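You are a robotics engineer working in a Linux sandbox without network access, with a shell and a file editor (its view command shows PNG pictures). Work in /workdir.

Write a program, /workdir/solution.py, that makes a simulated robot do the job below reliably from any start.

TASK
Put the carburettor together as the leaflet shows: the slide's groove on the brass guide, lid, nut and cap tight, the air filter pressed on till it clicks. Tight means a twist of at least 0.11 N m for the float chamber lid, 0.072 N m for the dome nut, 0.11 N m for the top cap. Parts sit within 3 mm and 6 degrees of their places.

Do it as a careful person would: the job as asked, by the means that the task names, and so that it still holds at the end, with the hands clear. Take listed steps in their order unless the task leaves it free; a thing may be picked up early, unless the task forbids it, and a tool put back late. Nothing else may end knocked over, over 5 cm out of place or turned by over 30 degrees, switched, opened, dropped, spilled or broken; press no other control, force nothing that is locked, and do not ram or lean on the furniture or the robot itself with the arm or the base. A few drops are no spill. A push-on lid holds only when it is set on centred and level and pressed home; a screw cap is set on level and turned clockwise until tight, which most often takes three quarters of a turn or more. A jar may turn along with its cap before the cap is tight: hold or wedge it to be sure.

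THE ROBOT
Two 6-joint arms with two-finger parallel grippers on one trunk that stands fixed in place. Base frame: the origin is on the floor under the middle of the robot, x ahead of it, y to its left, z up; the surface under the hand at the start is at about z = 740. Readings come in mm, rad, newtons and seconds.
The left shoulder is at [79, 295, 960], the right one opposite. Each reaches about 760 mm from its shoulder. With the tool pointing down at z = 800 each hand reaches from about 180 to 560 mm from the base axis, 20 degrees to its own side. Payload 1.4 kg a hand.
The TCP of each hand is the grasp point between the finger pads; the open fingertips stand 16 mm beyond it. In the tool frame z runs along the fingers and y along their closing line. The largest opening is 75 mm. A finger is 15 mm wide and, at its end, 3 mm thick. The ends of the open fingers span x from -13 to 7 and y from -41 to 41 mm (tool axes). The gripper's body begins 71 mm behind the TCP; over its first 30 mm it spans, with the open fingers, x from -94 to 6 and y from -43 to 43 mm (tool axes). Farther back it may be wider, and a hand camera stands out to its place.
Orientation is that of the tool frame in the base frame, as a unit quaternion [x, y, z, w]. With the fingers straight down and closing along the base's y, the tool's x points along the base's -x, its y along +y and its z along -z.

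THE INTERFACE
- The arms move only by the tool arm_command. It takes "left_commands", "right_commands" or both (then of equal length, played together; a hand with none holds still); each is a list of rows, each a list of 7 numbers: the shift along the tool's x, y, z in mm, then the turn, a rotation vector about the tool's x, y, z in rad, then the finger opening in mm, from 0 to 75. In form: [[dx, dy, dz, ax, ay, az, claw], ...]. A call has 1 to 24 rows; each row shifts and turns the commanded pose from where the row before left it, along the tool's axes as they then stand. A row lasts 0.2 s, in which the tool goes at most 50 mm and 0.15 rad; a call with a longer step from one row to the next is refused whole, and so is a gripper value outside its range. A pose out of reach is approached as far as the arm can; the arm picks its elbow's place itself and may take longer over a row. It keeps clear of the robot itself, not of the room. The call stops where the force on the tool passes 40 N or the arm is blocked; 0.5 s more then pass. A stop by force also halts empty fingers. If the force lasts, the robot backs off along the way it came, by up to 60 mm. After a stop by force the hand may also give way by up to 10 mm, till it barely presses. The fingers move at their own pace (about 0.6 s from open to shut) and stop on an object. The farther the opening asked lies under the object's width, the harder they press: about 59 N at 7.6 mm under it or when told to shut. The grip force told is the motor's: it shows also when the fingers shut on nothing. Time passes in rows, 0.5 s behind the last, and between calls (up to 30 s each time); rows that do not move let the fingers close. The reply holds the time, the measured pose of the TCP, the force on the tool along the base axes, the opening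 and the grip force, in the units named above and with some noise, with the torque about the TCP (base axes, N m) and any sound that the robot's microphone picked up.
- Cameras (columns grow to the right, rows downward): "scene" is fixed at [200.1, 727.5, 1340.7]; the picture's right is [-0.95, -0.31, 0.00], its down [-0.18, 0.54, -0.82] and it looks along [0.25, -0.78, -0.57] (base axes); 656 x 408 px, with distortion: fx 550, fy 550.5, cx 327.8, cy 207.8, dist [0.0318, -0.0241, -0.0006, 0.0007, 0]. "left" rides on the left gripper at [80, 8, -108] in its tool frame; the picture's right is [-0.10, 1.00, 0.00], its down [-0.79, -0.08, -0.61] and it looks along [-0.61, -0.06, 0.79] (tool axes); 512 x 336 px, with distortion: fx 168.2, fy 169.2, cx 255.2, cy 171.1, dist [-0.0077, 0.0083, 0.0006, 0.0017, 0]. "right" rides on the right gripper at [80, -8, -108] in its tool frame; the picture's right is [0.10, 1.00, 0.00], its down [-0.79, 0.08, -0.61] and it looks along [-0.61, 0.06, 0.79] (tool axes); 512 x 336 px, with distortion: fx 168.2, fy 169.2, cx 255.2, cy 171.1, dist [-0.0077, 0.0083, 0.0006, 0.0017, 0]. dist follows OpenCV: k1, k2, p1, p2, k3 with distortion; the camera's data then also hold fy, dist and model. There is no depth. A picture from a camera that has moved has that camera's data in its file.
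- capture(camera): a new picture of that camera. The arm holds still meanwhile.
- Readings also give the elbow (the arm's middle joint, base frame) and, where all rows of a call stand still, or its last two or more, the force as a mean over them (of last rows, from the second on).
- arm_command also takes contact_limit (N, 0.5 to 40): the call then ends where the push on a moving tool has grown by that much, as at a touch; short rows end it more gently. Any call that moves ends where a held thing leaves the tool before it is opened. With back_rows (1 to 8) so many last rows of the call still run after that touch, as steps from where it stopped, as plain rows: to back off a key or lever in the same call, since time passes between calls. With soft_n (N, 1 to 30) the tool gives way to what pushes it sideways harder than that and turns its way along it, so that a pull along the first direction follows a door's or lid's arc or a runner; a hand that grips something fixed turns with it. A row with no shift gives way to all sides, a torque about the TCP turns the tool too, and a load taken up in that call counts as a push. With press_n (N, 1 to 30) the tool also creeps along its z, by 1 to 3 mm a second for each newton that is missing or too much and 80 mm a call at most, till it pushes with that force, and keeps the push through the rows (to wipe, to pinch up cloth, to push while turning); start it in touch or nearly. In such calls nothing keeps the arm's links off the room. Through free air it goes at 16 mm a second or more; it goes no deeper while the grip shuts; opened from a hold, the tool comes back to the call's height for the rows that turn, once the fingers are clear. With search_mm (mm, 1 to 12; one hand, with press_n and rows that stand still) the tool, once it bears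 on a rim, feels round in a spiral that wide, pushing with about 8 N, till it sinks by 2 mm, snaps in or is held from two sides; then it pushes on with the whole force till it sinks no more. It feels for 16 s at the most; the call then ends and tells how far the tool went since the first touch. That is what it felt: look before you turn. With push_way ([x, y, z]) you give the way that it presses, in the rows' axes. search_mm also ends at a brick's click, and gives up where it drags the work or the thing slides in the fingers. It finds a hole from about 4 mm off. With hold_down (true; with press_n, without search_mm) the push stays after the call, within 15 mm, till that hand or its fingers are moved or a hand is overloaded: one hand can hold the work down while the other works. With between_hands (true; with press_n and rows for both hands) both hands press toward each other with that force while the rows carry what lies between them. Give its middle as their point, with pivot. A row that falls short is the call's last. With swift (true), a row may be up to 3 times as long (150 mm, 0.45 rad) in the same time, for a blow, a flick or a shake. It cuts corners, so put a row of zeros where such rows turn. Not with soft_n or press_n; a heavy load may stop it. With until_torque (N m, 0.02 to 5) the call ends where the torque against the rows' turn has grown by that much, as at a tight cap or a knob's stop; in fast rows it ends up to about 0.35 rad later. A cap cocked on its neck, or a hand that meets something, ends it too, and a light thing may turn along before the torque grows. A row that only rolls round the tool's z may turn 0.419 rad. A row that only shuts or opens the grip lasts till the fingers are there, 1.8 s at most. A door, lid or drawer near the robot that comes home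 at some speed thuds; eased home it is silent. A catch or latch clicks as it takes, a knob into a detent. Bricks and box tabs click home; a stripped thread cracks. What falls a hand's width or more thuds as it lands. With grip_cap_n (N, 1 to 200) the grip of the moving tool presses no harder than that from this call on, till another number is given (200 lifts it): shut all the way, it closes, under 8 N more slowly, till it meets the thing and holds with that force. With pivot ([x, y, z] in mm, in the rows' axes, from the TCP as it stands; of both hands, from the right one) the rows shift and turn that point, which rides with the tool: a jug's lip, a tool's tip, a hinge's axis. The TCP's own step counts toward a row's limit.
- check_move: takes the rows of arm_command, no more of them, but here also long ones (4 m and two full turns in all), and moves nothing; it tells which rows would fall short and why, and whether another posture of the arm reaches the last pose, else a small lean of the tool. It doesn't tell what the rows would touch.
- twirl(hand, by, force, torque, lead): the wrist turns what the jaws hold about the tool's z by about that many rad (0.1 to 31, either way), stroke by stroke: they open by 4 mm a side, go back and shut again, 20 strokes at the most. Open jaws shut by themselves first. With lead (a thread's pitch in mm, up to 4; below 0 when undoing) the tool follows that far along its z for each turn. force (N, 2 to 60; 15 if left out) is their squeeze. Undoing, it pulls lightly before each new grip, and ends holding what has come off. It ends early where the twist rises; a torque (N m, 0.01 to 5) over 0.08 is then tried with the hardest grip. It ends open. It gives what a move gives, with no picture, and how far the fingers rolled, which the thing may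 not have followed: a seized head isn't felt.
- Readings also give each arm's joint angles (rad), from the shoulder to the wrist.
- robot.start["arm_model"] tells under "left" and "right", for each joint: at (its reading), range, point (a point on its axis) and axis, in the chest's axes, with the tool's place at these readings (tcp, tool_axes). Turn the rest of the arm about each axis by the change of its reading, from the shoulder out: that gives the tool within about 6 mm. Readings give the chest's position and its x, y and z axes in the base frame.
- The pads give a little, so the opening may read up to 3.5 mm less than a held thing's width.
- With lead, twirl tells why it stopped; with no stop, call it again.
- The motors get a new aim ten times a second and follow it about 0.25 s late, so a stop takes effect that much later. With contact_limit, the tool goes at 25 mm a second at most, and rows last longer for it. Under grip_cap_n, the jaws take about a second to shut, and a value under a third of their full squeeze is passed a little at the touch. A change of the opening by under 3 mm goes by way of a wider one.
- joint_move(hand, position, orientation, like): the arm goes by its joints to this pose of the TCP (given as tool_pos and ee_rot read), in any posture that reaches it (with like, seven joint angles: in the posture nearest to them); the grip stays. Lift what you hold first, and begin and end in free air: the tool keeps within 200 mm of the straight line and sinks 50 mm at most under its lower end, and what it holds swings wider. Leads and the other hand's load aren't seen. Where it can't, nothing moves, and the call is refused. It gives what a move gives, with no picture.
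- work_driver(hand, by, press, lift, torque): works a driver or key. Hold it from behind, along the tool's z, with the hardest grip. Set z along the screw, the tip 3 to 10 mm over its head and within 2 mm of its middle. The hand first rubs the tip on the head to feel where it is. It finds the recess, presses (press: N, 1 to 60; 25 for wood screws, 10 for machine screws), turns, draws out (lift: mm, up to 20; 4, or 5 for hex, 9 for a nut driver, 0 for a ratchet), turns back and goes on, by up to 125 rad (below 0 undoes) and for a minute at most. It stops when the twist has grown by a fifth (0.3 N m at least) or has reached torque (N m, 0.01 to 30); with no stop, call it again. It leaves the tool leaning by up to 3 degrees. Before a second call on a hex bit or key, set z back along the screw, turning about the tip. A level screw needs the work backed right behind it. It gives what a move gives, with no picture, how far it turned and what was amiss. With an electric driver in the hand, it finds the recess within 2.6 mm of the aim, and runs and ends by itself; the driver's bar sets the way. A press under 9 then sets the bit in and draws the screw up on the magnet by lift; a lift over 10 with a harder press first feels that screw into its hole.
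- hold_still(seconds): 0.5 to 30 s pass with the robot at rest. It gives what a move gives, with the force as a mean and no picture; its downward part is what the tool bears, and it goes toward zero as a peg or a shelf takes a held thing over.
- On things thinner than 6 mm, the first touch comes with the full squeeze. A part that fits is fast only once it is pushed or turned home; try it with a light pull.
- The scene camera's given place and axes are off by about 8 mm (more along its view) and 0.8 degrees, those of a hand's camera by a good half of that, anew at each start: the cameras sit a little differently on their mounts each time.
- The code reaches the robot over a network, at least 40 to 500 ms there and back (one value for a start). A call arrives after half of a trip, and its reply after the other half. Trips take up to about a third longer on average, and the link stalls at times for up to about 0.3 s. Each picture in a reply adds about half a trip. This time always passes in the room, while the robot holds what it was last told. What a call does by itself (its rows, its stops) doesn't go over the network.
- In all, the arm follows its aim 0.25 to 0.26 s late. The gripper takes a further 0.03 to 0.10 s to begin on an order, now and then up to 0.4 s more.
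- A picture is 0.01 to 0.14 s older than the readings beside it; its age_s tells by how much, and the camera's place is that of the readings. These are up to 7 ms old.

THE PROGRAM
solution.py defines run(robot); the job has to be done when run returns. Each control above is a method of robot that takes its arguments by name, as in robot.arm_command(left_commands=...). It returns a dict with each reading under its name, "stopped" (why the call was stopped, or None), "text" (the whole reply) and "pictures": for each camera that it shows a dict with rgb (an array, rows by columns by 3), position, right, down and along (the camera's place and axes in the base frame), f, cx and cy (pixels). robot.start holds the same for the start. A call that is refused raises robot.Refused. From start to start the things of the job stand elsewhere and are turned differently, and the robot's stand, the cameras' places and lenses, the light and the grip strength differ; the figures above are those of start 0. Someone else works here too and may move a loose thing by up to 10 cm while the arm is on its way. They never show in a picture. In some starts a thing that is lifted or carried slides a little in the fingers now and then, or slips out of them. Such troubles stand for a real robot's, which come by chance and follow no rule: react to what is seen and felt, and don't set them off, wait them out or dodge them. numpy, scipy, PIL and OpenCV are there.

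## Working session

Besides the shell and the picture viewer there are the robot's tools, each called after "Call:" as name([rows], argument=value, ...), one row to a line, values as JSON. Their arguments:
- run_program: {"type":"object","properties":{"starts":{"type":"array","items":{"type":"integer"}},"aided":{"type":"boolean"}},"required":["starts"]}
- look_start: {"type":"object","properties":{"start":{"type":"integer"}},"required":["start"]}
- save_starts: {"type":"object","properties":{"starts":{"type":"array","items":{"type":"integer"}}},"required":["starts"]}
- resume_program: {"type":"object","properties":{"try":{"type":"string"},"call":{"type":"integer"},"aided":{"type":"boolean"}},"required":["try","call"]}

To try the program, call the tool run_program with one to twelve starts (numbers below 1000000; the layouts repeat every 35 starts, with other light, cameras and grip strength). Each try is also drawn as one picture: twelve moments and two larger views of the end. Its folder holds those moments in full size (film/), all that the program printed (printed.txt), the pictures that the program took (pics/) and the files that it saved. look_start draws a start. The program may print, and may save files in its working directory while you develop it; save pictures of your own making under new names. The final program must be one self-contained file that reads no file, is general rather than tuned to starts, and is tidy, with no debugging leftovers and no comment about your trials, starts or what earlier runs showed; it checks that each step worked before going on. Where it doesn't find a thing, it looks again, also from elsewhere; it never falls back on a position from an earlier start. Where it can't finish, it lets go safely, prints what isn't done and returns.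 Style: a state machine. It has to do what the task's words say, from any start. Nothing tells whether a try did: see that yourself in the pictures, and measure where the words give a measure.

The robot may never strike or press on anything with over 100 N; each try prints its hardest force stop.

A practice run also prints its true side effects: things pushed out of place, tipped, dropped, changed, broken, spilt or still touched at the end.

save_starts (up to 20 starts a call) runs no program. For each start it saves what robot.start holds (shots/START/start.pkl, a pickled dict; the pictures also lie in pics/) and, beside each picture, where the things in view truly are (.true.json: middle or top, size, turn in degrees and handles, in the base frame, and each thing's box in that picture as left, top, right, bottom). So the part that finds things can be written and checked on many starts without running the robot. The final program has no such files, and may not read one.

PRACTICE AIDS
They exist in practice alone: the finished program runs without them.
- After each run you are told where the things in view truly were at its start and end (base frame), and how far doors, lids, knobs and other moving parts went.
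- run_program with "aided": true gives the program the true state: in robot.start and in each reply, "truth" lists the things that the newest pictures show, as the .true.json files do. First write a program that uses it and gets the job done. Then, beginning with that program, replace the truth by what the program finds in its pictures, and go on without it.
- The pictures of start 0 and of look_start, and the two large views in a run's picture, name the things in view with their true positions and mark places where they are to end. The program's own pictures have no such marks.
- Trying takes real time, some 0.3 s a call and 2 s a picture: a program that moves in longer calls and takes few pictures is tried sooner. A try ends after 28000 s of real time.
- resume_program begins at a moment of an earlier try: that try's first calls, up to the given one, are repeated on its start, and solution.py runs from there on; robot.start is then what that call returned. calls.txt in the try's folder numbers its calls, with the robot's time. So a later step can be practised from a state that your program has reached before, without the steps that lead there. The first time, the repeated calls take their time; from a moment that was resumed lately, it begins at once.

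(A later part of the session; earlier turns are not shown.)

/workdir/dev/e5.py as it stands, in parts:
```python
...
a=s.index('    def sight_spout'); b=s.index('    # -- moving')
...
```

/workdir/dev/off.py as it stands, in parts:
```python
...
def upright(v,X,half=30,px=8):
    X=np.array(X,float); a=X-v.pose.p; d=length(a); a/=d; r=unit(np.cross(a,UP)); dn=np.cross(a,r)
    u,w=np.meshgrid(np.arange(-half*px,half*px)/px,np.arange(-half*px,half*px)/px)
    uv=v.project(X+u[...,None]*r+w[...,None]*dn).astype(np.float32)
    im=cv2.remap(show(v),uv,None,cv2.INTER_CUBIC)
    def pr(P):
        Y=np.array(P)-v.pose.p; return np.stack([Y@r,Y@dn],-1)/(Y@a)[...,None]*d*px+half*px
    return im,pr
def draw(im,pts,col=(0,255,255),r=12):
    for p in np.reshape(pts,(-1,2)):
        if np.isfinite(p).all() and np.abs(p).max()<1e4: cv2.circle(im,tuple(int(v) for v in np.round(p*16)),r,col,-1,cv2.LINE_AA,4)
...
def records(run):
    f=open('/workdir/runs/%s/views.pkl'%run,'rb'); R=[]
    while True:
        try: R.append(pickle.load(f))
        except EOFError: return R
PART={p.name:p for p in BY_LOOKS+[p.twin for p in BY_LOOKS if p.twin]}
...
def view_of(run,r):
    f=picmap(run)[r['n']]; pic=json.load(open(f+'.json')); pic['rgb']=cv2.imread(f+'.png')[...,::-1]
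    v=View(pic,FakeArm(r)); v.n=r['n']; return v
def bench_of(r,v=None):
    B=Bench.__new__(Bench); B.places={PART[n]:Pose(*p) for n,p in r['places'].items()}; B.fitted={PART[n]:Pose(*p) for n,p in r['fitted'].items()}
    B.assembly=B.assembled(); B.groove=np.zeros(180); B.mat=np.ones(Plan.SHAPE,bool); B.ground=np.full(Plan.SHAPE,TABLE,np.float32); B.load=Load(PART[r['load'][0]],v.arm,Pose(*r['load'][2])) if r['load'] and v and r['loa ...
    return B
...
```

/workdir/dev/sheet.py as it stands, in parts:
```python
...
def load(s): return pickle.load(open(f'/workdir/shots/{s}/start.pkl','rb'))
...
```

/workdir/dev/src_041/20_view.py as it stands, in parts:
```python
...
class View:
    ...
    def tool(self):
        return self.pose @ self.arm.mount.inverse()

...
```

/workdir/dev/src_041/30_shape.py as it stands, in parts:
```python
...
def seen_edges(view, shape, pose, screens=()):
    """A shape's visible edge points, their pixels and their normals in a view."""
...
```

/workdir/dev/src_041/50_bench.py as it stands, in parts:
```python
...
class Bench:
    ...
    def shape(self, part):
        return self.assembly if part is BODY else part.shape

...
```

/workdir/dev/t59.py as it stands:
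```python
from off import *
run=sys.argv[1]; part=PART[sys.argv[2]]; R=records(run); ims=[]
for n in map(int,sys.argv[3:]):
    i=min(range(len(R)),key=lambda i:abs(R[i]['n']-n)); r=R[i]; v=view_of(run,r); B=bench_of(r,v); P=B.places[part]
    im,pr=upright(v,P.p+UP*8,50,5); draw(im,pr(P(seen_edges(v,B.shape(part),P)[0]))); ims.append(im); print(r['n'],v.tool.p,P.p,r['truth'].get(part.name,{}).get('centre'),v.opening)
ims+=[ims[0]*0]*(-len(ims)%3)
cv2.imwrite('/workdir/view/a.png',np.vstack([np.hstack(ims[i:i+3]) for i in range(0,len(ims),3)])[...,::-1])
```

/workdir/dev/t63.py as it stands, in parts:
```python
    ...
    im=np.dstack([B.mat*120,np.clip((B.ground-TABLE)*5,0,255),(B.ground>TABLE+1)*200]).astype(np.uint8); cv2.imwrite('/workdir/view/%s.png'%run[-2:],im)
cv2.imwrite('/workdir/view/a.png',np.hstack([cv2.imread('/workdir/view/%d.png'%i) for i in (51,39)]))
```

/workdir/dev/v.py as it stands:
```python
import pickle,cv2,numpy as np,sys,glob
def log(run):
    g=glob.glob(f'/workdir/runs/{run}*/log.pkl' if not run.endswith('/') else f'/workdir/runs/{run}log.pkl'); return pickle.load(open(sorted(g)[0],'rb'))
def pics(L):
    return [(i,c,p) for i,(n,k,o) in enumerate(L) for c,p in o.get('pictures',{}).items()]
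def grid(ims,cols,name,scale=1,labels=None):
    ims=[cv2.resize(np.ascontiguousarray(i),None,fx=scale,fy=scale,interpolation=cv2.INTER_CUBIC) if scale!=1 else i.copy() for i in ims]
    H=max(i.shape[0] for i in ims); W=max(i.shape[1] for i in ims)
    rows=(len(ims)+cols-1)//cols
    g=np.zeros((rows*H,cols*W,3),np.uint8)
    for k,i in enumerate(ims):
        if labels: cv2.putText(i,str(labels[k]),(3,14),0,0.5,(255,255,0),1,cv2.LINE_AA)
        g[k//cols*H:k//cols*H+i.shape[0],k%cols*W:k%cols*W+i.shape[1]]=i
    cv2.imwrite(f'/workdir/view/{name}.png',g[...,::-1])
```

```bash
cd /workdir; cat dev/src/50_bench.py
```

```text
# ---------------------------------------------------------------- what the robot knows of the bench

class Plan:
    """A plan view of the bench in cells; rows run along x and columns along y."""

    CORNER, CELL, SHAPE = np.array([40, -520]), 2, (420, 520)

    @classmethod
    def cells(cls, points):
        cells = np.clip(((points[..., :2] - cls.CORNER) / cls.CELL + 0.5).astype(int), 0, np.array(cls.SHAPE) - 1)
        return cells[..., 0], cells[..., 1]

    @classmethod
    def inside(cls, mask):
        """How far each cell lies inside a mask, in mm."""
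        return cls.CELL * cv2.distanceTransform(np.uint8(mask), cv2.DIST_L2, 5)

    @classmethod
    def patches(cls, mask, least):
        """The outlines of those patches of a mask that cover more than least mm2."""
        mask = cv2.morphologyEx(np.uint8(mask), cv2.MORPH_OPEN, disc(3))
        outlines = cv2.findContours(mask, cv2.RETR_EXTERNAL, cv2.CHAIN_APPROX_SIMPLE)[0]
        return [outline for outline in outlines if cv2.contourArea(outline) * cls.CELL ** 2 > least]

    @classmethod
    def filled(cls, outline):
        return cv2.fillPoly(np.zeros(cls.SHAPE, np.uint8), [outline], 1) > 0


def map_ground(views):
    """The mat's mask, and the heights of what is not bench: the leaflet leans back, the rest is low."""
    total, weight = np.zeros(Plan.SHAPE + (4,)), np.full(Plan.SHAPE + (1,), 1e-12)
    for view in views:
        layers = np.dstack([view.red, view.yellow, view.light, view.bench, view.free_of([])]).astype(np.float32)
        flat, depth = view.from_above(layers, Plan.CORNER, Plan.SHAPE, cell=Plan.CELL)
        worth = ((flat[..., 4] > 0.99) & (depth < 600))[..., None] / depth[..., None] ** 2
        total, weight = total + flat[..., :4] * worth, weight + worth
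    red, yellow, light, bench = np.moveaxis(total / weight, 2, 0)
    patches = Plan.patches((bench > 0.6) & (red - yellow > 0.035), 20000)
    if not patches:
        raise Trouble("the mat is not in sight")
    mat = Plan.filled(cv2.convexHull(max(patches, key=cv2.contourArea)))
    other = cv2.morphologyEx(np.uint8((bench < 0.5) & ~mat), cv2.MORPH_OPEN, disc(14))
    other[:np.flatnonzero(mat.any(1))[0] + 15] = 0
    heights = np.clip(1.5 * Plan.inside(other) - 20, 0, 55)
    white = (np.hypot(red, yellow) < 0.15) & (light > np.median(light[mat]) + 0.45)
    off_mat = Plan.inside(~mat)
    for outline in Plan.patches(cv2.morphologyEx(np.uint8(white), cv2.MORPH_CLOSE, disc(10)) & other, 10000):
        leaflet = Plan.filled(outline)
        heights = np.maximum(heights, leaflet * np.minimum(1.9 * (off_mat - off_mat[leaflet].min() + 4), 270))
    return mat, np.float32(TABLE + heights)


class Relief:
    """How high things stand, widened by three margins."""

    MARGINS = TIGHT, FAIR, WIDE = 4, 8, 16

    def __init__(self, ground, things):
        self.heights = ground.copy()
        for shape, place in things:
            points = place(shape.skin)
            np.maximum.at(self.heights, Plan.cells(points), points[:, 2])
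        self.widened = {margin: cv2.dilate(self.heights, disc(margin // Plan.CELL)) for margin in self.MARGINS}

    def gap(self, points, margin):
        """How far a set of points, or each of many sets, stays above everything."""
        return (points[..., 2] - self.widened[margin][Plan.cells(points)]).min(-1)

    def hover(self, points):
        """By how much points must rise before they may swing about."""
        return 12 - self.gap(points, self.WIDE)


@dataclass
class Load:
    """A part in a hand; hold is its pose in the tool frame."""
    part: Part
    arm: Arm
    hold: Pose
    unsure: bool = False        # whether it has slid in the fingers or has been lying

    @property
    def pose(self):
        return self.arm.pose @ self.hold


def hold_of(part, tool, place):
    """A standing part's pose in a hand that has shut on it: the pads centre it and set it square."""
    if not part.keyed:
        place = Pose(place.p, about_z(heading(tool.R[:, 1]) - np.pi / 2))
    hold = tool.inverse() @ place
    axis = hold.R[:, 2]
    return Pose(hold.p * [1, 0, 1], turn(np.cross(axis, unit(axis * [1, 0, 1]))) @ hold.R)


SEEN, CLEAR, SURE = 0.22, 0.35, 0.5     # shares of a part's edges that show: at least, clearly and beyond doubt
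FOUND = 0.1                 # how sure a search has to be
SLID = 1.6                  # mm by which a held part must have moved to count as slid


def gap_between(arm, q, other, other_q):
    (centres, radii), (other_centres, other_radii) = arm.bulk(q), other.bulk(other_q)
    return (np.linalg.norm(centres[:, None] - other_centres, axis=2) - radii[:, None] - other_radii).min()


class Bench:
    """The arms, the map and the places of the parts; moves the arms without touching anything."""

    def __init__(self, robot):
        self.link = Link(robot)
        self.arms = [Arm(self.link, side) for side in ("left", "right")]
        self.map = BenchMap()
        self.mat = None
        self.ground = np.full(Plan.SHAPE, TABLE, np.float32)
        self.places = {}                # of the parts that stand on the bench
        self.fitted = {}                # the poses of those on the body, in its frame
        self.assembly = BODY.shape
        self.load = None
        self.stand_margin = 20.0        # the least gap between a hand and the robot's stand
        self.leeway = 0.0               # by how much more awkward than usual the work may be
        self.groove = np.zeros(180)     # what speaks for each turn of the slide's groove

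    def other(self, arm):
        return self.arms[arm is self.arms[0]]

    def shape(self, part):
        return self.assembly if part is BODY else part.shape

    def handle(self, part):
        """The width and the height at which a part is gripped."""
        if part is BODY and CAP in self.fitted:
            return CAP.width, CAP.seat.p[2] + CAP.grip
        return part.width, part.grip

    def assembled(self, but=None):
        return Shape(BODY.shape.solids + [solid.moved(pose) for part, pose in self.fitted.items()
                                          if part is not but for solid in part.shape.solids])

    def put_on(self, part, pose):
        self.fitted[part] = pose
        self.assembly = self.assembled()

    def take_off(self, part):
        del self.fitted[part]
        self.assembly = self.assembled()

    def things(self, *but):
        return [(self.shape(part), place) for part, place in self.places.items() if part not in but]

    def screens(self, but=None):
        """What may hide a part from a camera."""
        held = [(self.shape(self.load.part), self.load.pose)] if self.load and self.load.part is not but else []
        return self.things(but) + held

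    def relief(self, *but):
        return Relief(self.ground, self.things(*but))

    # -- looking

    def capture(self, arm):
        return View(self.link.call("capture", camera=arm.side)["pictures"][arm.side], arm)

    def look(self, arm):
        """Takes a picture and corrects the arm's pose by the map."""
        view = self.capture(arm)
        if self.map.locate(view, (8, 4)):
            arm.drift = view.pose @ arm.model_camera(view.q).inverse()
            self.map.add(view)
        else: note('   not located') #dev
        keep(self, view) #dev
        return view

    def with_groove(self, view, pose):
        """The slide's pose, turned to where this view and the earlier ones show its groove."""
        self.groove = self.groove + groove_scores(view, pose, self.screens(but=SLIDE))
        angle = groove_turn(self.groove)[0]
        self.groove = np.roll(self.groove, -round(angle / (2 * DEG)))
        note('   groove %.0f conf %.2f' % (angle / DEG, groove_turn(self.groove)[1])) #dev
        return pose @ Pose(R=about_z(angle))

    @property
    def groove_clear(self):
        return groove_turn(self.groove)[1] > 0.7

    def search(self, views, part, centres):
        """Looks for a part among the centres, first on the mat.

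        Returns the part or its twin, whichever is there, its place and the share of its edges that fit."""
        cells, best = Plan.cells(centres), (part, None, 0.0)
        on_mat = Plan.inside(~self.mat)[cells] < 10
        beside = ~on_mat & (self.ground[cells] < TABLE + 5) & (centres[:, 0] > STAND_FRONT + 20)
        for among, margin in ((on_mat, 0.05), (beside, 0.15)):
            for kind in sorted(filter(None, (part, part.twin)), key=lambda kind: bool(kind.righted)):
                place, share, sure = find(views, kind, self.shape(kind), centres[among], self.screens(but=part))
                note('   search', kind.name, place and place.p[:2], '%.2f %.2f' % (share, sure)) #dev
                if sure > FOUND and share > max(SEEN, best[2] + margin):
                    best = (kind, place, share)
                if best[2] > SURE:
                    return best
            if best[2] > CLEAR:
                break
        return best

    def search_all(self, views, last):
        """Finds the parts that are not on the body; the last one put on it may have fallen off."""
        centres = np.array([(x, y, TABLE) for x in range(140, 760, 4) for y in range(-360, 360, 4)], float)
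        self.places.clear()
        for part in [part for part in BY_LOOKS if part not in self.fitted] + [last] * (last in self.fitted):
            part, place, share = self.search(views, part, centres)
            if last in self.fitted and last in (part, part.twin):
                if share < CLEAR + 0.05:
                    break
                self.take_off(last)
            if place and part is SLIDE:
                self.groove[:] = 0
                for view in nearest_views(views, place.p + 30 * UP, 8):
                    place = self.with_groove(view, place)
            if place:
                self.places[part] = place

    def sight(self, view, part):
        """Finds a standing part at or near its place; returns whether that has changed much."""
        known = self.places[part]
        place, share = settle([view], part, self.shape(part), known, 4, self.screens(but=part))
        note('   sight', part.name, known.step_to(place)[[0, 1, 5]] / [1, 1, LEVER * DEG], '%.2f' % share, versus(part, place)) #dev
        if share < CLEAR:
            if self.trace(view, part, share + 0.1):
                place, share = self.places.get(part), CLEAR
            if not place:
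                return True
        if share < SEEN:
            del self.places[part]
            raise Trouble(f"the {part.name} is not where it was")
        self.places[part] = self.with_groove(view, place) if part is SLIDE else place
        step = known.step_to(self.places[part])
        return length(step[:3]) > 8 or (part.keyed and abs(step[5]) > 8 * DEG * LEVER)

    def trace(self, view, part, least):
        """Looks round a part's place for it; returns whether it shows by more than a least share."""
        kind, place, share = self.search([view], part, self.places[part].p + level_shifts(130, 3))
        if share > least:
            del self.places[part]
            self.places[kind] = place
            self.groove *= kind is not SLIDE
        return share > least

    def watch(self, view, but):
        """Follows the things near the hand that have been moved; returns whether there are any."""
        moved = False
        for part, known in list(self.places.items()):
            shape, screens = self.shape(part), self.screens(but=part)
            if part is not but and length((known.p - view.tool.p)[:2]) < 170:
                in_sight = len(seen_edges(view, shape, known, screens)[0])
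                if in_sight > 0.7 * len(shape.edges(known.inverse()(view.pose.p))[0]):
                    share = settle([view], part, shape, known, 4, screens)[1]
                    if share < SEEN and self.trace(view, part, CLEAR + 0.05):
                        note('   WATCH moved', part.name, share) #dev
                        moved = moved or part not in self.places or length(self.places[part].p - known.p) > 8
        return moved

    def sight_turned(self, view, centre, most):
        """Finds the body after it may have turned about a centre by up to an angle; returns by how much it has."""
        known, screens, best = self.places[BODY], self.screens(but=BODY), (-np.inf, None)
        for place in turned_by(known, np.sign(most) * np.arange(-8 * DEG, abs(most) + 12 * DEG, 8 * DEG), centre):
            others = shifted_by(place, level_shifts(7, 1.4))
            totals = edge_totals([view], self.assembly, place, others, screens)
            best = max(best, (totals.max(), others[totals.argmax()]), key=lambda option: option[0])
        self.places[BODY] = best[1]
        self.sight(view, BODY)
        return wrap(self.places[BODY].yaw - known.yaw)

    def sight_load(self, view):
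        """Finds the held part between the fingers; returns whether it has slid there."""
        load, shape = self.load, self.shape(self.load.part)
        known = view.tool @ load.hold
        across = unit(np.cross(view.tool.R[:, 1], known([0, 0, shape.height / 2]) - view.pose.p))
        axes = np.c_[across, view.tool.R[:, 1], np.cross(across, view.tool.R[:, 1])]
        shifts = np.arange(-7, 7.1, 0.5)
        poses = shifted_by(known, np.outer(shifts, across))
        totals = edge_totals([view], shape, known, poses)
        pose, share = refine([view], shape, poses[totals.argmax()], (3, 0.3, 0, 0, 0, 0), axes=axes)
        slid = (abs((pose.p - known.p) @ across) > SLID and share > SEEN
                and totals.max() > 1.3 * totals[np.abs(shifts) <= 1].max())
        if not slid:
            pose, share = refine([view], shape, known, (0.1, 0.3, 0, 0, 0, 0), axes=axes, reaches=(1, 1))
        if load.part.lopsided:
            pose, share = refine([view], shape, pose, (0.5, 0.3, 0, 0, 0, 20))
        note('   load', load.part.name, known.step_to(pose)[:3] @ axes, '%.2f' % share, versus(load.part, pose), 'SLID' * bool(slid)) #dev
        load.hold, load.unsure = view.tool.inverse() @ pose, load.unsure or slid
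        return slid

    def sight_fitted(self, view, part, pose):
        """How far a part near a pose on the body stands proud of its seat, and the share of its edges that show."""
        body = self.places[BODY]
        pose, screens = body @ pose, [(self.assembled(but=part), body)]
        shifts = np.outer(np.arange(-4, 10.1, 0.5), pose.R[:, 2])
        pose = best_of([view], part.shape, pose, shifted_by(pose, shifts), screens)
        pose, share = refine([view], part.shape, pose, (0, 0, 5, 0, 0, 0), axes=pose.R, screens=screens)
        return (body @ part.seat).inverse()(pose.p)[2], share

    def sight_spout(self, view):
        """By how much the union is turned off its seat, by the middle of its green spout; None if that is hidden."""
        body, angles, near = self.places[BODY], np.arange(360) * DEG, np.arange(-24, 25)
        ring = UNION.shape.solids[0].moved(UNION.seat)
        stack = [solid.moved(self.fitted[part]) for part in (LID, NUT) for solid in part.shape.solids]
        body = refine([view], Shape(stack + [ring]), body, (3, 3, 0, 0, 0, 0), reaches=(1.5, 1, 1))[0]
        screen = Shape(BODY.shape.solids + stack + [ring])
        points = turned_by(UNION.seat, angles)([(-x, 0, 4.8) for x in range(14, 22)]).reshape(-1, 3)
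        seen = (view.shows(body(points)) & ~screen.hides(points, body.inverse()(view.pose.p))).reshape(len(angles), -1)
        green = -view.sample(view.red, view.project(body(points))).reshape(seen.shape)
        peak = (np.maximum(green - 0.1, 0) * seen).sum(1).argmax()
        green, seen = (np.take(values, peak + near, 0, mode="wrap") for values in (green, seen))
        green = green[:, seen.all(0) & (green.max(0) > 0.2)]
        weights = np.maximum(green - green.max(0) / 2, 0).sum(1)
        return wrap((peak + weights @ near / weights.sum()) * DEG) if green.shape[1] >= 3 else None

    # -- moving

    def skin(self, arm, claw):
        """The hand and its load in the tool frame."""
        if self.load and self.load.arm is arm:
            return np.vstack([hand_skin(arm.opening), self.load.hold(self.shape(self.load.part).skin[::3])])
        return hand_skin(max(arm.opening, claw or 0))

    def rise(self, arm, least=0.0, relief=None):
        """Lifts the hand straight up till it may swing about, or as far as the arm reaches."""
        pose = arm.pose
        heights = np.arange(max(least, (relief or self.relief()).hover(pose(self.skin(arm, None)))), 3, -3.0)
        heights = [height for height in heights if arm.room(arm.postures(pose.raised(height))) > 0.03]
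        if heights:
            arm.glide(pose.raised(heights[0]), 7)

    def travel(self, arm, goal, claw=None, relief=None):
        """Swings the arm to a pose of the tool, arching over whatever is in the way."""
        arm.drift = Pose()
        relief, skin, other = relief or self.relief(), self.skin(arm, claw), self.other(arm)
        other_q, start, end = other.q, arm.q, arm.solve(goal)

        def free(path):
            """Whether the path keeps its distances; where an end is nearer than that, it gets no nearer."""
            poses = [arm.pose_at(q) for q in path]
            over = np.array([relief.gap(pose(skin), Relief.FAIR) for pose in poses])
            away = [np.array([length((pose.p - poses[i].p)[:2]) for pose in poses]) for i in (0, -1)]
            least = np.minimum(*[over[i] - 1 + np.maximum(away[i] - 15, 0) for i in (0, -1)])
            others = [(arm.stand_gap(np.array(path), 75), self.stand_margin + 12),
                      (np.array([gap_between(arm, q, other, other_q) for q in path]), 10)]
            return (over >= np.minimum(least, 6)).all() and all(
                gaps.min() >= min(gaps[0] - 2, gaps[-1] - 2, wanted) for gaps, wanted in others)

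        middle = arm.solve(Pose([360, 0.55 * arm.base[1], 880], tool_axes(0)))
        for by_way_of in ([], [middle], [np.r_[middle[:5], start[5]], np.r_[middle[:5], end[5]]]):
            for lift in (0, 0.03, 0.06, 0.1, 0.15, 0.22, 0.3):
                stops = [start] + [arm.lifted(q, lift) for q in [start, *by_way_of, end]] + [end]
                if free([start] + along(stops, 0.025)):
                    return arm.follow(along(stops, 0.09), claw)
        raise Trouble(f"the {arm.side} arm finds no free way")

    def park(self, arm, relief=None):
        goal = Pose([270, np.sign(arm.base[1]) * 300, 980], tool_axes(0))
        if length(arm.pose.step_to(goal)) > 40:
            self.rise(arm, relief=relief)
            self.travel(arm, goal, relief=relief)


def along(stops, pace):
    """Joint angles along a broken line, about pace apart, closer at its ends."""
    marks = np.r_[0, np.cumsum(np.abs(np.diff(stops, axis=0)).sum(1) + 1e-6)]
    share = np.linspace(0, 1, int(marks[-1] / pace) + 4)[1:]
    share = 0.6 * share + 0.4 * share * share * (3 - 2 * share)
    return list(np.stack([np.interp(share * marks[-1], marks, joint) for joint in np.transpose(stops)], 1))
```

```bash
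cd /workdir/dev; cat off.py; python t59.py 042_start119 nut 541 545 549 551 558 562
```

```text
import sys,glob,pickle,json,time; sys.path.insert(0,'/workdir/dev')
from v import grid,log,pics
for f in sorted(glob.glob('/workdir/dev/src/*.py')): exec(compile(open(f).read(),f,'exec'))
np.set_printoptions(precision=2, suppress=True, linewidth=170)
SURV=[0,1,9,13,16,17,19,20,21,23,31,33]
def truth(s):
    T={}
    for f in glob.glob(f'/workdir/shots/{s%35}/pics/*.true.json'):
        for t in json.load(open(f))['things']: T[t['name'].split()[-1]]=t
    return T
class FakeRobot:
    def __init__(s,L): s.start=L[0][2]
def load_views(L,sides=('left','right')):
    link=Link(FakeRobot(L)); arms={s:Arm(link,s) for s in sides}; cast={s:grey_of_gripper(L[0][2]['pictures'][s]) for s in arms}; V=[]
    for i,(n,k,o) in enumerate(L):
        if 'left_tool_pos' in o: link.readings=o
        if 'aim' in o: arms[[x[:-9] for x in k if x.endswith('_commands')][0]].aim=o['aim']
        if n=='capture' and k['camera'] in arms:
            a=arms[k['camera']]; v=View(o['pictures'][a.side],a); v.i=i; V.append(v)
    return list(arms.values()),V
def show(v): return np.clip(255*(v.rgb/255)**.75,0,255).astype(np.uint8)
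def upright(v,X,half=30,px=8):
    X=np.array(X,float); a=X-v.pose.p; d=length(a); a/=d; r=unit(np.cross(a,UP)); dn=np.cross(a,r)
    u,w=np.meshgrid(np.arange(-half*px,half*px)/px,np.arange(-half*px,half*px)/px)
    uv=v.project(X+u[...,None]*r+w[...,None]*dn).astype(np.float32)
    im=cv2.remap(show(v),uv,None,cv2.INTER_CUBIC)
    def pr(P):
        Y=np.array(P)-v.pose.p; return np.stack([Y@r,Y@dn],-1)/(Y@a)[...,None]*d*px+half*px
    return im,pr
def draw(im,pts,col=(0,255,255),r=12):
    for p in np.reshape(pts,(-1,2)):
        if np.isfinite(p).all() and np.abs(p).max()<1e4: cv2.circle(im,tuple(int(v) for v in np.round(p*16)),r,col,-1,cv2.LINE_AA,4)
def tpose(n,t): return standing(*t['centre'][:2],t['yaw']*DEG)@Pose({'body':[21,-4,0],'union':[7,0,0]}.get(n,[0,0,0]))
def near(V,X,n):
    ok=[v for v in V if v.shows(np.array([X],float))[0]]
    return sorted(ok,key=lambda v:length(v.pose.p-X))[:n]
def overlay(v,things,X,half=30,px=6):
    im,pr=upright(v,X,half,px)
    for shape,pose in things: draw(im,pr(pose(seen_edges(v,shape,pose)[0])))
    return im
def survey(s):
    arms,V=load_views(log('007_start%d/'%s)); A,poses=pickle.load(open('/workdir/dev/cal%d.pkl'%s,'rb'))
    for a,(e,m) in zip(arms,A): a.errors=e; a.seen_mount=Pose(*m)
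    V=[v for v in V if v.i in poses]
    for v in V: v.pose=Pose(*poses[v.i])
    return arms,V
def true_places(s): return {n:Pose(*p) for n,p in pickle.load(open('/workdir/dev/places%d.pkl'%s,'rb')).items()}
def note(*a): pass
DEBUG=None
def bench_for(s,arms=None,V=None):
    if arms is None: arms,V=survey(s)
    B=Bench.__new__(Bench); B.link=arms[0].link; B.arms=arms; B.map=None; B.load=None; B.fitted={}; B.assembly=BODY.shape; B.stand_margin=20; B.leeway=0
    B.mat,B.ground=map_ground(V); PL=true_places(s); B.places={p:PL[p.name] for p in BY_LOOKS}; return B

def records(run):
    f=open('/workdir/runs/%s/views.pkl'%run,'rb'); R=[]
    while True:
        try: R.append(pickle.load(f))
        except EOFError: return R
PART={p.name:p for p in BY_LOOKS+[p.twin for p in BY_LOOKS if p.twin]}
class FakeArm:
    def __init__(s,r): s.side=r['side']; s.q=r['q']; s.opening=r['opening']; s.mount=Pose(*r['mount']); s.cast=r['cast']; s.pose=Pose(*r['pose'])@s.mount.inverse()
import functools,os
@functools.lru_cache(None)
def picmap(run):
    d='/workdir/runs/%s/'%run; ns=sorted(r['n'] for r in records(run))
    fs=sorted((f[:-4] for f in os.listdir(d+'pics') if f.endswith('.png') and not f.startswith('000') and 'scene' not in f),key=lambda f:int(f.split('_')[0]))
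    calls=[int(l.split()[0]) for l in open(d+'calls.txt') if l.split()[-1]=='capture']
    if len(calls)==len(fs): return dict(zip(calls,[d+'pics/'+f for f in fs]))
    return dict(zip(ns[::-1],[d+'pics/'+f for f in fs[::-1]]))
def view_of(run,r):
    f=picmap(run)[r['n']]; pic=json.load(open(f+'.json')); pic['rgb']=cv2.imread(f+'.png')[...,::-1]
    v=View(pic,FakeArm(r)); v.n=r['n']; return v
def bench_of(r,v=None):
    B=Bench.__new__(Bench); B.places={PART[n]:Pose(*p) for n,p in r['places'].items()}; B.fitted={PART[n]:Pose(*p) for n,p in r['fitted'].items()}
    B.assembly=B.assembled(); B.groove=np.zeros(180); B.mat=np.ones(Plan.SHAPE,bool); B.ground=np.full(Plan.SHAPE,TABLE,np.float32); B.load=Load(PART[r['load'][0]],v.arm,Pose(*r['load'][2])) if r['load'] and v and r['load'][1]==r['side'] else None
    return B
def snap(*a): pass
def versus(*a): return ''
def moves(run):
    last={}
    for r in records(run):
        for n,t in r['truth'].items():
            if n not in PART: continue
            c=np.array(t['centre'][:2]+[t['foot_top_z'][0]])
            if n in last and n not in r['fitted'] and not(r['load'] and r['load'][0]==n) and last[n][3]!=n and (length(c-last[n][0])>4 or abs(t['tilt']-last[n][2])>5) and not (n=='body' and r['state']=='SCREW'):
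                print('  ',run,n,'calls',last[n][1],r['n'],r['state'],r['step'],last[n][0],'->',c,'tilt',t['tilt'])
            last[n]=(c,r['n'],t['tilt'],r['load'] and r['load'][0])
class _Dummy:
    Refused=KeyError
class _U(pickle.Unpickler):
    def persistent_load(s,i): return _Dummy() if i=='robot' else globals()[i[10:]].twin if 'TOPPLED' in i else globals()[i[2:]]
def ck(run,n=None):
    fs=sorted(glob.glob('/workdir/runs/%s/ck*.pkl'%run)); f=fs[-1] if n is None else min(fs,key=lambda f:abs(int(f[-8:-4])-n))
    J=_U(open(f,"rb")).load()[2]; J.bench.__dict__.setdefault("leeway",0); return J
541 [517.97 -53.14 809.17] [514.84 -57.15 740.  ] [517.0, -57.0, 748.0] 38.1Traceback (most recent call last):
  File "/workdir/dev/t59.py", line 4, in <module>
    i=min(range(len(R)),key=lambda i:abs(R[i]['n']-n)); r=R[i]; v=view_of(run,r); B=bench_of(r,v); P=B.places[part]
                                                                                                     ~~~~~~~~^^^^^^
KeyError: Part(name='nut', shape=<off.Shape object at 0x7fa436d5c3e0>, marks=[<off.Mark object at 0x7fa436f92450>], width=14.5, grip=10.5, force=45, seat=<off.Pose object at 0x7fa436f95010>, mouth=79, depth=1, thread=38.04817769347638, twist=0.072, keyed=False, lopsided=False, twin=Part(name='toppled nut', shape=<off.Shape object at 0x7fa4376565d0>, marks=[<off.Mark object at 0x7fa4376336a0>], width=14.5, grip=np.float64(7.400000000000001), force=45, seat=<off.Pose object at 0x7fa436d50770>, mouth=0.0, depth=0.0, thread=0.0, twist=0.0, keyed=True, lopsided=True, twin=..., righted=<off.Pose object at 0x7fa436d51730>), righted=None)
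```

```bash
cd /workdir; cat dev/src/40_parts.py
```

```text
# ---------------------------------------------------------------- the parts

# Colours as log(red / green) and log(green / blue), and how far each may stray.
GREY, BRASS, GREEN = (0.01, 0.03, 0.1, 0.12), (0.22, 0.62, 0.2, 0.22), (-0.6, 0.43, 0.4, 0.3)
WIRE = (0.095, 0.09, 0.07, 0.06)
RIGHTING = 75 * DEG              # the hand swings a toppled part up so far; the rest it falls by itself


class Mark:
    """A round patch of one colour on a part; the colour is not expected around it."""

    def __init__(self, colour, height, radius, x=0.0, around=0.6):
        inside = np.vstack([[0, 0, height], circle(0.7 * radius, height, 6)])
        self.colour, self.around, self.x = colour, around, x
        self.points = np.vstack([inside, circle(radius + 4, height, 8)]) + [x, 0, 0]


@dataclass(eq=False)
class Part:
    """What a part looks like, how it is held and where it goes; places are in the body's frame."""
    name: str
    shape: Shape
    marks: list
    width: float                 # between the fingers
    grip: float                  # height of the pads over its foot
    force: float                 # of the grip, N
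    seat: Pose = field(default_factory=Pose)     # of its foot when it is home
    mouth: float = 0.0           # height at which its foot meets the bore, stud or thread
    depth: float = 0.0           # how far the hand takes it past the mouth
    thread: float = 0.0          # rad from the first bite to its seat
    twist: float = 0.0           # N m to which it is tightened at least
    keyed: bool = False          # whether its turn matters
    lopsided: bool = False       # whether its outline shows its turn
    twin: "Part" = None          # the same part toppled, or standing again
    righted: Pose = None         # of a toppled part: the frame that is set upright to stand it up

    @property
    def press(self):
        """With so many N on it, the mat holds the body against more than the twist."""
        return 240 * self.twist

    def at_height(self, height):
        return Pose([self.seat.p[0], 0, height])

    def may_topple(self, tilt, middle, mark):
        """Gives the part its twin, which lies with its top toward x and is gripped at its middle."""
        def resting(angle):
            R = turn([0, angle, 0])
            return Pose([-middle * np.sin(angle), 0, -(self.shape.skin @ R[2]).min()], R)

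        pose = resting(tilt)
        height = pose(middle * UP)[2]
        self.twin = Part("toppled " + self.name, Shape([solid.moved(pose) for solid in self.shape.solids]),
                         [Mark(self.marks[0].colour, height, mark, around=0.3)], self.width, height, self.force,
                         keyed=True, lopsided=True, twin=self, righted=pose @ resting(tilt - RIGHTING).inverse())


ALONG_X, ALONG_Y = turn([0, np.pi / 2, 0]), turn([-np.pi / 2, 0, 0])

# The body's origin is under the tower; x points to the brass screw and the guide, -y out of the intake.
CHAMBER, TUBE_HEIGHT, TUBE_END = -46.0, 33.7, 34.0
DOME = [(7 * np.cos(angle), 9.3 + 7 * np.sin(angle)) for angle in np.linspace(0, np.pi / 2, 7)]

BODY = Part("body", Shape([
    Solid([(16, 0), (16, 5), (13.6, 14), (13.6, 76)], [(13.6, 76), (8.8, 76), (16, 0)]),
    Solid([(19.3, 0), (19.7, 50)], [(19.7, 50), (15.3, 50), (19.3, 0)], Pose([CHAMBER, 0, 0])),
    Solid([(11.4, -TUBE_END), (12.4, -33), (12.4, -27), (13.2, -27), (13.2, 25.5), (14.1, 25.5), (14.1, 32),
           (12.1, TUBE_END)],
          [(8.7, -TUBE_END), (11.4, -TUBE_END), (13.2, -27), (14.1, 25.5), (9, TUBE_END), (12.1, TUBE_END)],
          Pose([0, 0, TUBE_HEIGHT], ALONG_Y)),
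    Solid([(2, 12), (2, 20), (4.3, 20), (4.3, 24.4)], [(4.3, 24.4)], Pose([0, 0, 28.8], ALONG_X))]),
    [Mark(GREY, 75, 13.6, around=0.4), Mark(GREY, 49, 19.7, CHAMBER), Mark(GREY, 40, 13.6, around=0),
     Mark(GREY, 12, 12, around=0)],
    width=27.2, grip=64, force=55, keyed=True, lopsided=True)
FLOAT = Part("float", Shape([
    Solid([(11, 0), (13.7, 2.8), (13.7, 22.6), (11, 26), (1, 26), (1, 36)], [(13.7, 2.8), (13.7, 22.6), (11, 26)])]),
    [Mark(BRASS, 22, 13.7)], width=27.4, grip=18, force=25, seat=Pose([CHAMBER, 0, 12]), mouth=50, depth=8)
LID = Part("lid", Shape([
    Solid([(15, 0), (15, 5.2), (20.8, 5.2), (20.8, 13.6), (9, 13.6), (9, 14.8), (3.8, 14.8), (3.8, 34)],
          [(20.8, 5.2), (20.8, 13.6), (3.8, 34)])]),
    [Mark(GREY, 13, 20.8), Mark(BRASS, 28, 3, around=0.3)],
    width=41.6, grip=12, force=45, seat=Pose([CHAMBER, 0, 45]), mouth=50, depth=2, thread=1080 * DEG,
    twist=0.138)                 # more than its 0.11, so that the nut on it cannot take it along
UNION = Part("union", Shape([
    Solid([(8.8, 0), (8.8, 9.9), (8.1, 10.8)], [(8.8, 0), (8.8, 9.9), (3.9, 10.8)]),
    Solid([(2.7, -23), (2.7, -8)], [(2.7, -23)], Pose([0, 0, 5.8], ALONG_X))]),
    [Mark(GREEN, 8, 8.8), Mark(GREEN, 6, 2.5, -17, around=0.3)],
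    width=17.6, grip=8.5, force=25, seat=Pose([CHAMBER, 0, 61]), mouth=79, depth=16, keyed=True, lopsided=True)
NUT = Part("nut", Shape([Solid([(7.4, 0), (7.4, 9)] + DOME, [(7.4, 0)])]), [Mark(BRASS, 8, 7)],
           width=14.5, grip=10.5, force=45, seat=Pose([CHAMBER, 0, 71.8]), mouth=79, depth=1, thread=2180 * DEG,
           twist=0.072)
SLIDE = Part("slide", Shape([Solid([(8.5, 0), (8.5, 30), (2.9, 30), (2.9, 33)], [(8.5, 0), (8.5, 30)])]),
             [Mark(GREY, 30, 8.5, around=0.8)],
             width=17, grip=26, force=25, seat=Pose([0, 0, 24]), mouth=76, depth=15, keyed=True)
SPRING = Part("spring", Shape([Solid([(6, 0), (6, 30)], [(5.5, 0), (5.5, 30)])]),
              [Mark(WIRE, 22, 5.5), Mark(WIRE, 8, 5.5)],
              width=12, grip=25, force=12, seat=Pose([0, 0, 54]), mouth=76, depth=13)
CAP = Part("cap", Shape([
    Solid([(16.6, 0), (16.6, 9.6), (13.2, 14), (9.2, 18), (3.5, 20), (3.5, 25), (2.2, 25), (2.2, 29)],
          [(16.6, 0), (16.6, 9.6)])]),
    [Mark(GREY, 9, 16.6), Mark(BRASS, 24, 2.5, around=0.3)],
    width=33.2, grip=8, force=45, seat=Pose([0, 0, 70]), mouth=76, depth=3, thread=1080 * DEG, twist=0.12)
FILTER = Part("filter", Shape([
    Solid([(17, 0), (17, 9.6), (24.6, 9.6), (24.6, 10.8), (23.7, 10.8), (23.7, 25), (24.6, 25), (24.6, 26),
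           (12, 27.3), (0, 28)], [(17, 0), (24.6, 9.6), (24.6, 25.5)])]),
    [Mark(GREY, 26, 24.6, around=0.8)],
    width=48, grip=18, force=50, seat=Pose([0, -27, TUBE_HEIGHT], ALONG_Y.T @ about_z(-np.pi / 2)))

STEPS = [FLOAT, LID, UNION, NUT, SLIDE, SPRING, CAP, FILTER]           # in the leaflet's order
BY_LOOKS = [BODY, FILTER, UNION, LID, CAP, FLOAT, NUT, SLIDE, SPRING]  # the easiest to tell first
HIDDEN = (FLOAT, SLIDE)                                                # out of sight once they are home

FLOAT.may_topple(90 * DEG, 13, 13)
LID.may_topple(130 * DEG, 9.4, 15)
NUT.may_topple(90 * DEG, 8, 7)
SLIDE.may_topple(90 * DEG, 15, 9)
SPRING.may_topple(90 * DEG, 15, 7)
CAP.may_topple(127 * DEG, 5, 12)
FILTER.may_topple(90 * DEG, 18, 14)


# ---------------------------------------------------------------- finding parts

def colour_scores(views, masks, marks, places):
    """How well the marks' colours show with the part at each of the places."""
    score = 0
    for mark in marks:
        points, sums, counts = places(mark.points), 0, 0
        for view, free in zip(views, masks):
            pixels = view.project(points)
            nearness = (200 / np.linalg.norm(places.p - view.pose.p, axis=1))[:, None] ** 2
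            weight = view.sample(free, pixels) * nearness
            sums, counts = sums + view.likeness(mark.colour, pixels) * weight, counts + weight
        inside, around = (sums[:, part].sum(1) / (counts[:, part].sum(1) + 0.5) for part in (slice(7), slice(7, 15)))
        score = score + np.maximum(inside - mark.around * around, 0) / len(marks)
    return score


def turned_places(centres, yaws):
    """Upright poses at each centre with each yaw."""
    return Pose(np.repeat(centres, len(yaws), 0), about_z(np.tile(yaws, len(centres))))


def peaks(scores, keys, apart, count=10):
    """The indices of the best scores whose keys lie apart."""
    scores, found = scores.copy(), []
    while len(found) < count and scores.max(initial=0) > 0.08:
        found.append(scores.argmax())
        scores[np.linalg.norm(keys - keys[found[-1]], axis=1) < apart] = 0
    return found


def best_on_edges(views, shape, places, reach, screens):
    """Those eight of the places at which the shape lies best on edges, each shifted to where it does."""
    options = []
    for place in places:
        others = shifted_by(place, level_shifts(reach, 1.4))
        totals = edge_totals(nearest_views(views, place.p, 3), shape, place, others, screens)
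        options.append((totals.max(), others[totals.argmax()]))
    return joined([places[:0]] + [place[None] for _, place in sorted(options, key=lambda option: option[0])[-8:]])


def moves_of(place, part, reach, cell):
    """A place shifted every way and, if the part's turn shows, turned about each of its marks."""
    pivots = sorted({mark.x for mark in part.marks if part.lopsided})
    turns = [turned_by(place, np.arange(-24, 25) * DEG, place([x, 0, 0])) for x in pivots]
    return joined([shifted_by(place, level_shifts(reach, cell))] + turns)


def settle(views, part, shape, place, reach, screens):
    """Moves a standing part onto its edges; returns the place and the share of edges that fit."""
    place = best_of(views, shape, place, moves_of(place, part, reach, 1.2), screens)
    for _ in range(5 * part.lopsided):
        before, place = place, best_of(views, shape, place, moves_of(place, part, 3.2, 0.8), screens)
        if length(before.step_to(place) * [1, 1, 0, 0, 0, 0.2]) < 1:
            break
    return refine(views, shape, place, LEVEL_TURNED if part.lopsided else LEVEL, screens=screens)


def find(views, part, shape, centres, known):
    """The likeliest place of a standing part among the centres, the share of its edges that fit, and how sure it is."""
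    best = (None, 0.0, 0.0)
    if not len(centres):
        return best
    masks = [view.free_of(known) for view in views]
    places = turned_places(centres, [0.0])
    scores = colour_scores(views, masks, [mark for mark in part.marks if mark.x == 0], places)
    places = places[peaks(scores, centres, 14, 4 if part.righted else 60 if part.lopsided else 10)]
    if part.righted:
        places = best_on_edges(views, shape, turned_places(places.p, np.arange(0, 360, 15) * DEG), 7, known)
    elif part.lopsided and len(places.p):
        places = best_on_edges(views, Shape(shape.solids[:1]), places, 11, known)
        turns = [turned_by(place, np.arange(0, 360, 6) * DEG) for place in places]
        turns = [row[peaks(colour_scores(views, masks, part.marks, row), row.R[:, 0], 0.4, 4)] for row in turns]
        places = best_on_edges(views, shape, joined(turns), 3, known)
    for place in places:
        near = nearest_views(views, place.p + UP * shape.height / 2)
        place, share = settle(near, part, shape, place, 7 if part.righted else 3 + shape.radius / 8, known)
        sure = share * colour_scores(views, masks, part.marks, place[None])[0]
        best = max(best, (place, share, sure), key=lambda found: found[2])
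        if DEBUG is not None: DEBUG.append((part.name, place, share, sure)) #dev
    return best


def nearest_views(views, point, count=5):
    return sorted((view for view in views if view.shows(point[None])[0]),
                  key=lambda view: length(view.pose.p - point))[:count]


def groove_scores(view, place, screens=()):
    """How much a view speaks for each turn of the slide, in steps of 2 degrees from its present one.

    The groove shows as a dark bar down the side and, less clearly, as a notch in the top."""
    free, eye = view.free_of(screens), place.inverse()(view.pose.p) - 30 * UP

    def ring(radius, height):
        """How much darker and redder each point is than those to its sides, and whether it is in sight."""
        pixels = view.project(place(circle(radius, height, 180)))
        dark, red = -view.sample(view.light, pixels), view.sample(view.red, pixels)
        return [tone - np.maximum(np.roll(tone, 14), np.roll(tone, -14)) for tone in (dark, red)] + [
            view.sample(free, pixels) > 0.9]

    rim, level = circle(7.8, 0, 180), eye * [1, 1, 0]
    facing = np.clip(2.5 * (unit(rim) @ unit(level) - 0.35), 0, 1)
    bars = [np.tanh((darker - 0.2) / 0.25) * seen for darker, _, seen in (ring(8.5, z) for z in range(8, 25, 4))]
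    darker, redder, seen = ring(7.8, 30)
    past_nipple = rim + np.outer(np.clip(-rim @ level / (level @ level), 0, 3 / eye[2]), level)
    seen &= np.linalg.norm(past_nipple, axis=1) > 4.8
    notch = np.maximum(np.tanh((darker + 3 * redder) / 0.4), -0.2) * (seen & np.roll(seen, 14) & np.roll(seen, -14))
    return (np.mean(bars, 0) * facing + 0.4 * notch) * min((200 / length(eye + 30 * UP)) ** 2, 1.3)


def groove_turn(scores):
    """The turn that the scores speak for, and by how much it beats any other."""
    scores = sum(np.roll(scores, shift) for shift in range(-3, 4)) / 7
    best = scores.argmax()
    return wrap(best * 2 * DEG), scores[best] - np.roll(scores, -best)[15:-15].max()
```

```bash
cd /workdir/dev; cat > t70.py <<'E'
from off import *
run=sys.argv[1]; name=sys.argv[2]; part=PART[name]; R=records(run); ims=[]
for n in map(int,sys.argv[3:]):
    i=min(range(len(R)),key=lambda i:abs(R[i]['n']-n)); r=R[i]; v=view_of(run,r); B=bench_of(r,v)
    t=r['truth'].get(name); X=np.array(t['centre']) if t else v.tool.p
    im,pr=upright(v,X,40,5)
    for k in (part,part.twin):
        if k in B.places: P=B.places[k]; draw(im,pr(P(seen_edges(v,B.shape(k),P)[0])))
    if B.load: P=v.tool@B.load.hold; draw(im,pr(P(seen_edges(v,B.load.part.shape,P)[0])),(255,0,255))
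    cv2.putText(im,'%d %s'%(r['n'],r['state']),(4,14),0,.5,(255,255,0))
    ims.append(im); print(r['n'],v.tool.p,t and (t['centre'],t['tilt']),v.opening)
ims+=[ims[0]*0]*(-len(ims)%3)
cv2.imwrite('/workdir/view/a.png',np.vstack([np.hstack(ims[i:i+3]) for i in range(0,len(ims),3)])[...,::-1])
E
python t70.py 042_start119 nut 541 545 549 551 558 562
```

```text
541 [517.97 -53.14 809.17] ([517.0, -57.0, 748.0], 0) 38.1
545 [513.05 -61.06 802.84] ([517.0, -57.0, 748.0], 0) 38.1
549 [513.82 -56.29 806.02] ([517.0, -57.0, 748.0], 0) 38.1
551 [514.7  -55.22 769.24] ([517.0, -57.0, 748.0], 0) 38.1
558 [504.84 -57.64 790.22] ([513.0, -64.0, 782.0], 3) 12.9
562 [375.63  14.49 845.8 ] ([380.0, 6.0, 837.0], 3) 12.9
```

View /workdir/view/a.png

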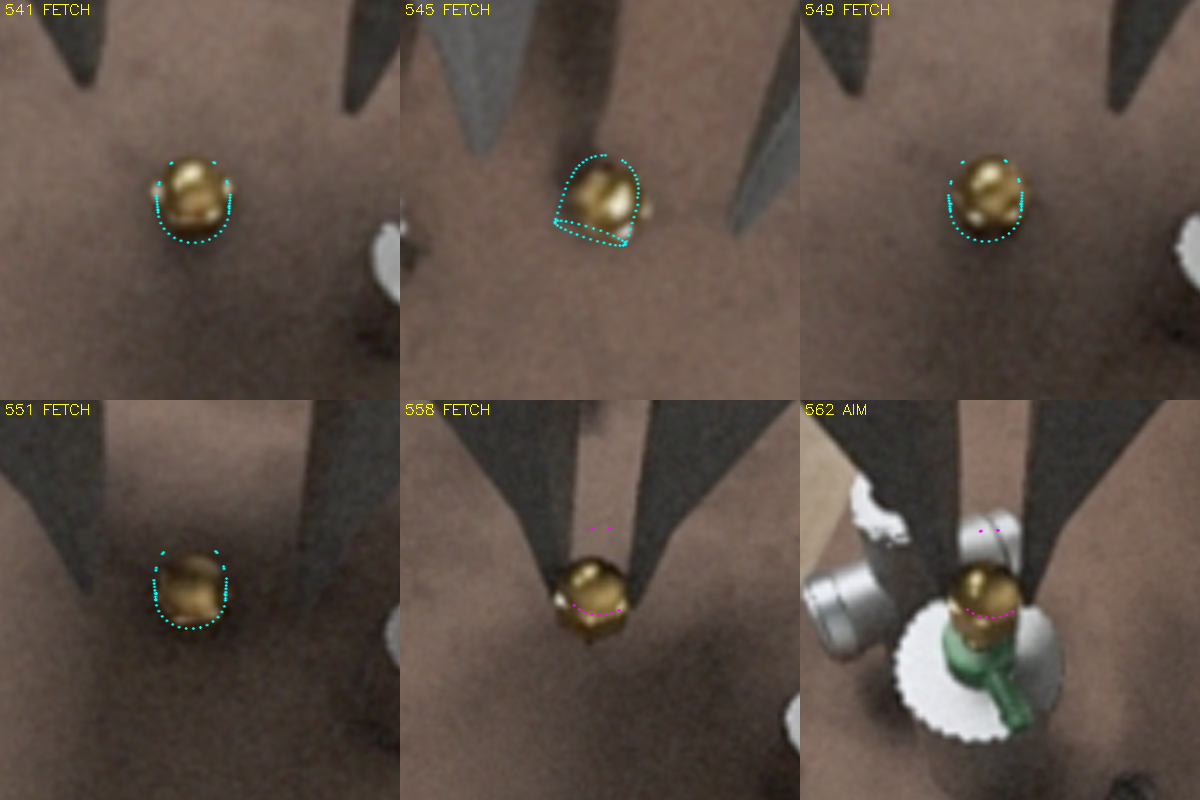

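```bash
cd /workdir; n=$(grep -n "CHOOSE nut" runs/042_start222/log.txt | head -1 | cut -d: -f1); sed -n "$n,$((n+125))p" runs/042_start222/log.txt | grep -v "sight body\|REGRIP nut\|SCREW nut\|grip miss" | cut -c1-180
```

```text
 505   876 CHOOSE nut
 505   876    errand nut left lean 0 None
 505   876 FETCH nut
 508   885    sight nut [ 0.3 -0.4  0. ] 0.58 vs(3.4 -3.5 0.1)
 510   888    sight nut [ 0.6 -0.2  0. ] 0.46 vs(4.0 -3.7 0.1)
 519   899    load nut [0. 0. 0.] 0.06 vs(5.5 -4.0 -0.1) 
 519   899 CARRY nut
 522   908    load nut [0. 0. 0.] 0.00 vs(6.1 -2.1 2.2) 
 522   908 AIM nut
 524   910    load nut [0. 0. 0.] 0.00 vs(6.3 -2.0 2.2 TILT2) 
 524   910    aim [ 1.8  3.9 13. ]
 532   921    aim [-0.7  1.4  5.3]
 539   930    aim [-0.8  2.5  7.3]
 539   930 INSERT nut
 540   932    edged 1.0 [-0.8  1.5  2.2]
 541   934    edged 3.242762564011514 [-1.2  1.5  2. ]
 542   936    edged 5.28026024347264 [-1.6  1.4  1.6]
 543   938    edged 7.28026024347264 [-2.2  1.3  0.9]
 544   940    edged 9.28026024347264 [-2.1  1.4  0.8]
 544   940    entered [-2.1  1.4  0.8]
 548   945    inserted [-2.7  1.3  1.1] vs(6.1 -2.0 2.2)
 549   947 AIM nut
 551   948    load nut [0. 0. 0.] 0.02 vs(6.8 -1.8 2.5) 
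 551   948    aim [-2.5 -0.1  1.4]
 559   959    search body [437.6  97.5] 0.28 0.18
 559   959    search body None 0.00 0.00
 559   959 INSERT nut
 560   963    edged 1.0 [-0.6 -4.5  2.4]
 561   965    edged 3.3935501427821464 [-0.4 -4.5  2.3]
 562   967    edged 5.688883030102261 [ 0.5 -4.5  2.1]
 563   970    edged 7.783225828470449 [ 0.5 -4.4  2. ]
 564   972    edged 9.78322582847045 [ 0.3 -4.4  1.9]
 564   972    entered [ 0.3 -4.4  1.9]
 564   972    inserted [ 0.3 -4.4  1.9] vs(6.0 -1.0 3.0)
 565   974 AIM nut
 567   975    load nut [0. 0. 0.] 0.00 vs(6.3 -1.4 1.9 TILT2) 
 567   975    aim [-2.4  1.5  3.8]
 571   980    aim [1.3 2.5 9.5]
 577   988    aim [0.4 2.1 8.7]
 577   988 INSERT nut
 578   990    edged 1.0 [ 0.9 -0.5  1.9]
 579   992    edged 3.0 [ 0.6 -0.6  2. ]
 580   994    edged 5.029371824794566 [ 1.  -0.2  1.8]
 581   996    edged 7.029371824794566 [ 1.2 -0.4  1.8]
 582   998    edged 9.029371824794566 [ 1.2 -0.4  1.8]
 582   998    entered [ 1.2 -0.4  1.8]
 586  1003    inserted [1.1 0.1 1.9] vs(5.9 -1.0 2.0 TILT2)
 589  1011    [arm_command] {'heard': 'thud'}
 590  1011    stroke -119 along -0 turned 119 proud 6.8 share 0.19 op 13.0 tip 86.6 lag -22 0.05 TRUE(nut 295,185 z-4 y-79 t90)
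 600  1029 TROUBLE REGRIP the fingers shut to 0 mm on the nut
 600  1029 RECOVER nut
 605  1036 CHOOSE nut
 605  1036 REACH nut
 612  1046 TROUBLE REGRIP the fingers shut to 0 mm on the nut
 612  1046 RECOVER nut
 617  1052 CHOOSE nut
 617  1052 SURVEY nut
 653  1149    search body [434.9  99.3] 0.43 0.23
 653  1149    search filter [321.8 152.4] 0.68 0.48
 653  1149    search cap [429.4 -65. ] 0.73 0.47
 653  1149    search slide [253.4 -63.4] 0.65 0.39
 653  1149    groove 36 conf 0.17
 653  1149    groove 0 conf 0.37
 653  1149    groove -2 conf 0.93
 653  1149    groove 0 conf 1.14
 653  1149    groove 0 conf 1.18
 653  1149    groove 0 conf 1.25
 653  1149    groove 0 conf 1.54
 653  1149    search spring [280.8  45.1] 0.57 0.35
 653  1149    search nut [300.6 181.1] 0.38 0.10
 653  1149    search toppled nut [300.3 182.8] 0.35 0.14
 653  1149    12 views [('body', 'vs(6.1 -2.5 0.0 y0)'), ('filter', 'vs(4.8 -2.6 0.0)'), ('cap', 'vs(4.4 -4.0 0.5)'), ('slide', 'vs(3.4 -3.4 -0.5 y-2)'), ('spring', 'vs(4.8 -2.9 0.
 653  1149 CHOOSE nut
 653  1149 REACH nut
 661  1178 TROUBLE REGRIP the fingers shut to 0 mm on the nut
 661  1178 RECOVER nut
 666  1184 CHOOSE nut
 666  1184 REACH nut
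 677  1200 TROUBLE REGRIP the fingers shut to 0 mm on the nut
 677  1200 RECOVER nut
 682  1206 CHOOSE nut
 682  1206 SURVEY nut
 716  1302    search body [434.8  99.2] 0.45 0.20
 716  1302    search filter [321.8 152.1] 0.68 0.45
 716  1302    search cap [429.4 -65.2] 0.71 0.44
 716  1302    search slide [253.4 -63.5] 0.60 0.37
 716  1302    groove 34 conf 0.64
 716  1302    groove 0 conf 0.86
 716  1302    groove 0 conf 1.50
 716  1302    groove 2 conf 1.66
 716  1302    groove 0 conf 2.20
 716  1302    groove 0 conf 2.24
 716  1302    groove 0 conf 2.60
 716  1302    search spring [280.9  45.1] 0.61 0.38
 716  1302    search nut [298.4 184. ] 0.32 0.05
 716  1302    search toppled nut [299.3 178.2] 0.56 0.07
 716  1302    search nut None 0.00 0.00
 716  1302    search toppled nut None 0.00 0.00
 716  1302    12 views [('body', 'vs(6.1 -2.6 0.0 y-0)'), ('filter', 'vs(4.8 -2.9 0.0)'), ('cap', 'vs(4.4 -4.2 0.5)'), ('slide', 'vs(3.4 -3.5 -0.5 y0)'), ('spring', 'vs(4.9 -2.9 0.
 716  1302 CHOOSE nut
```

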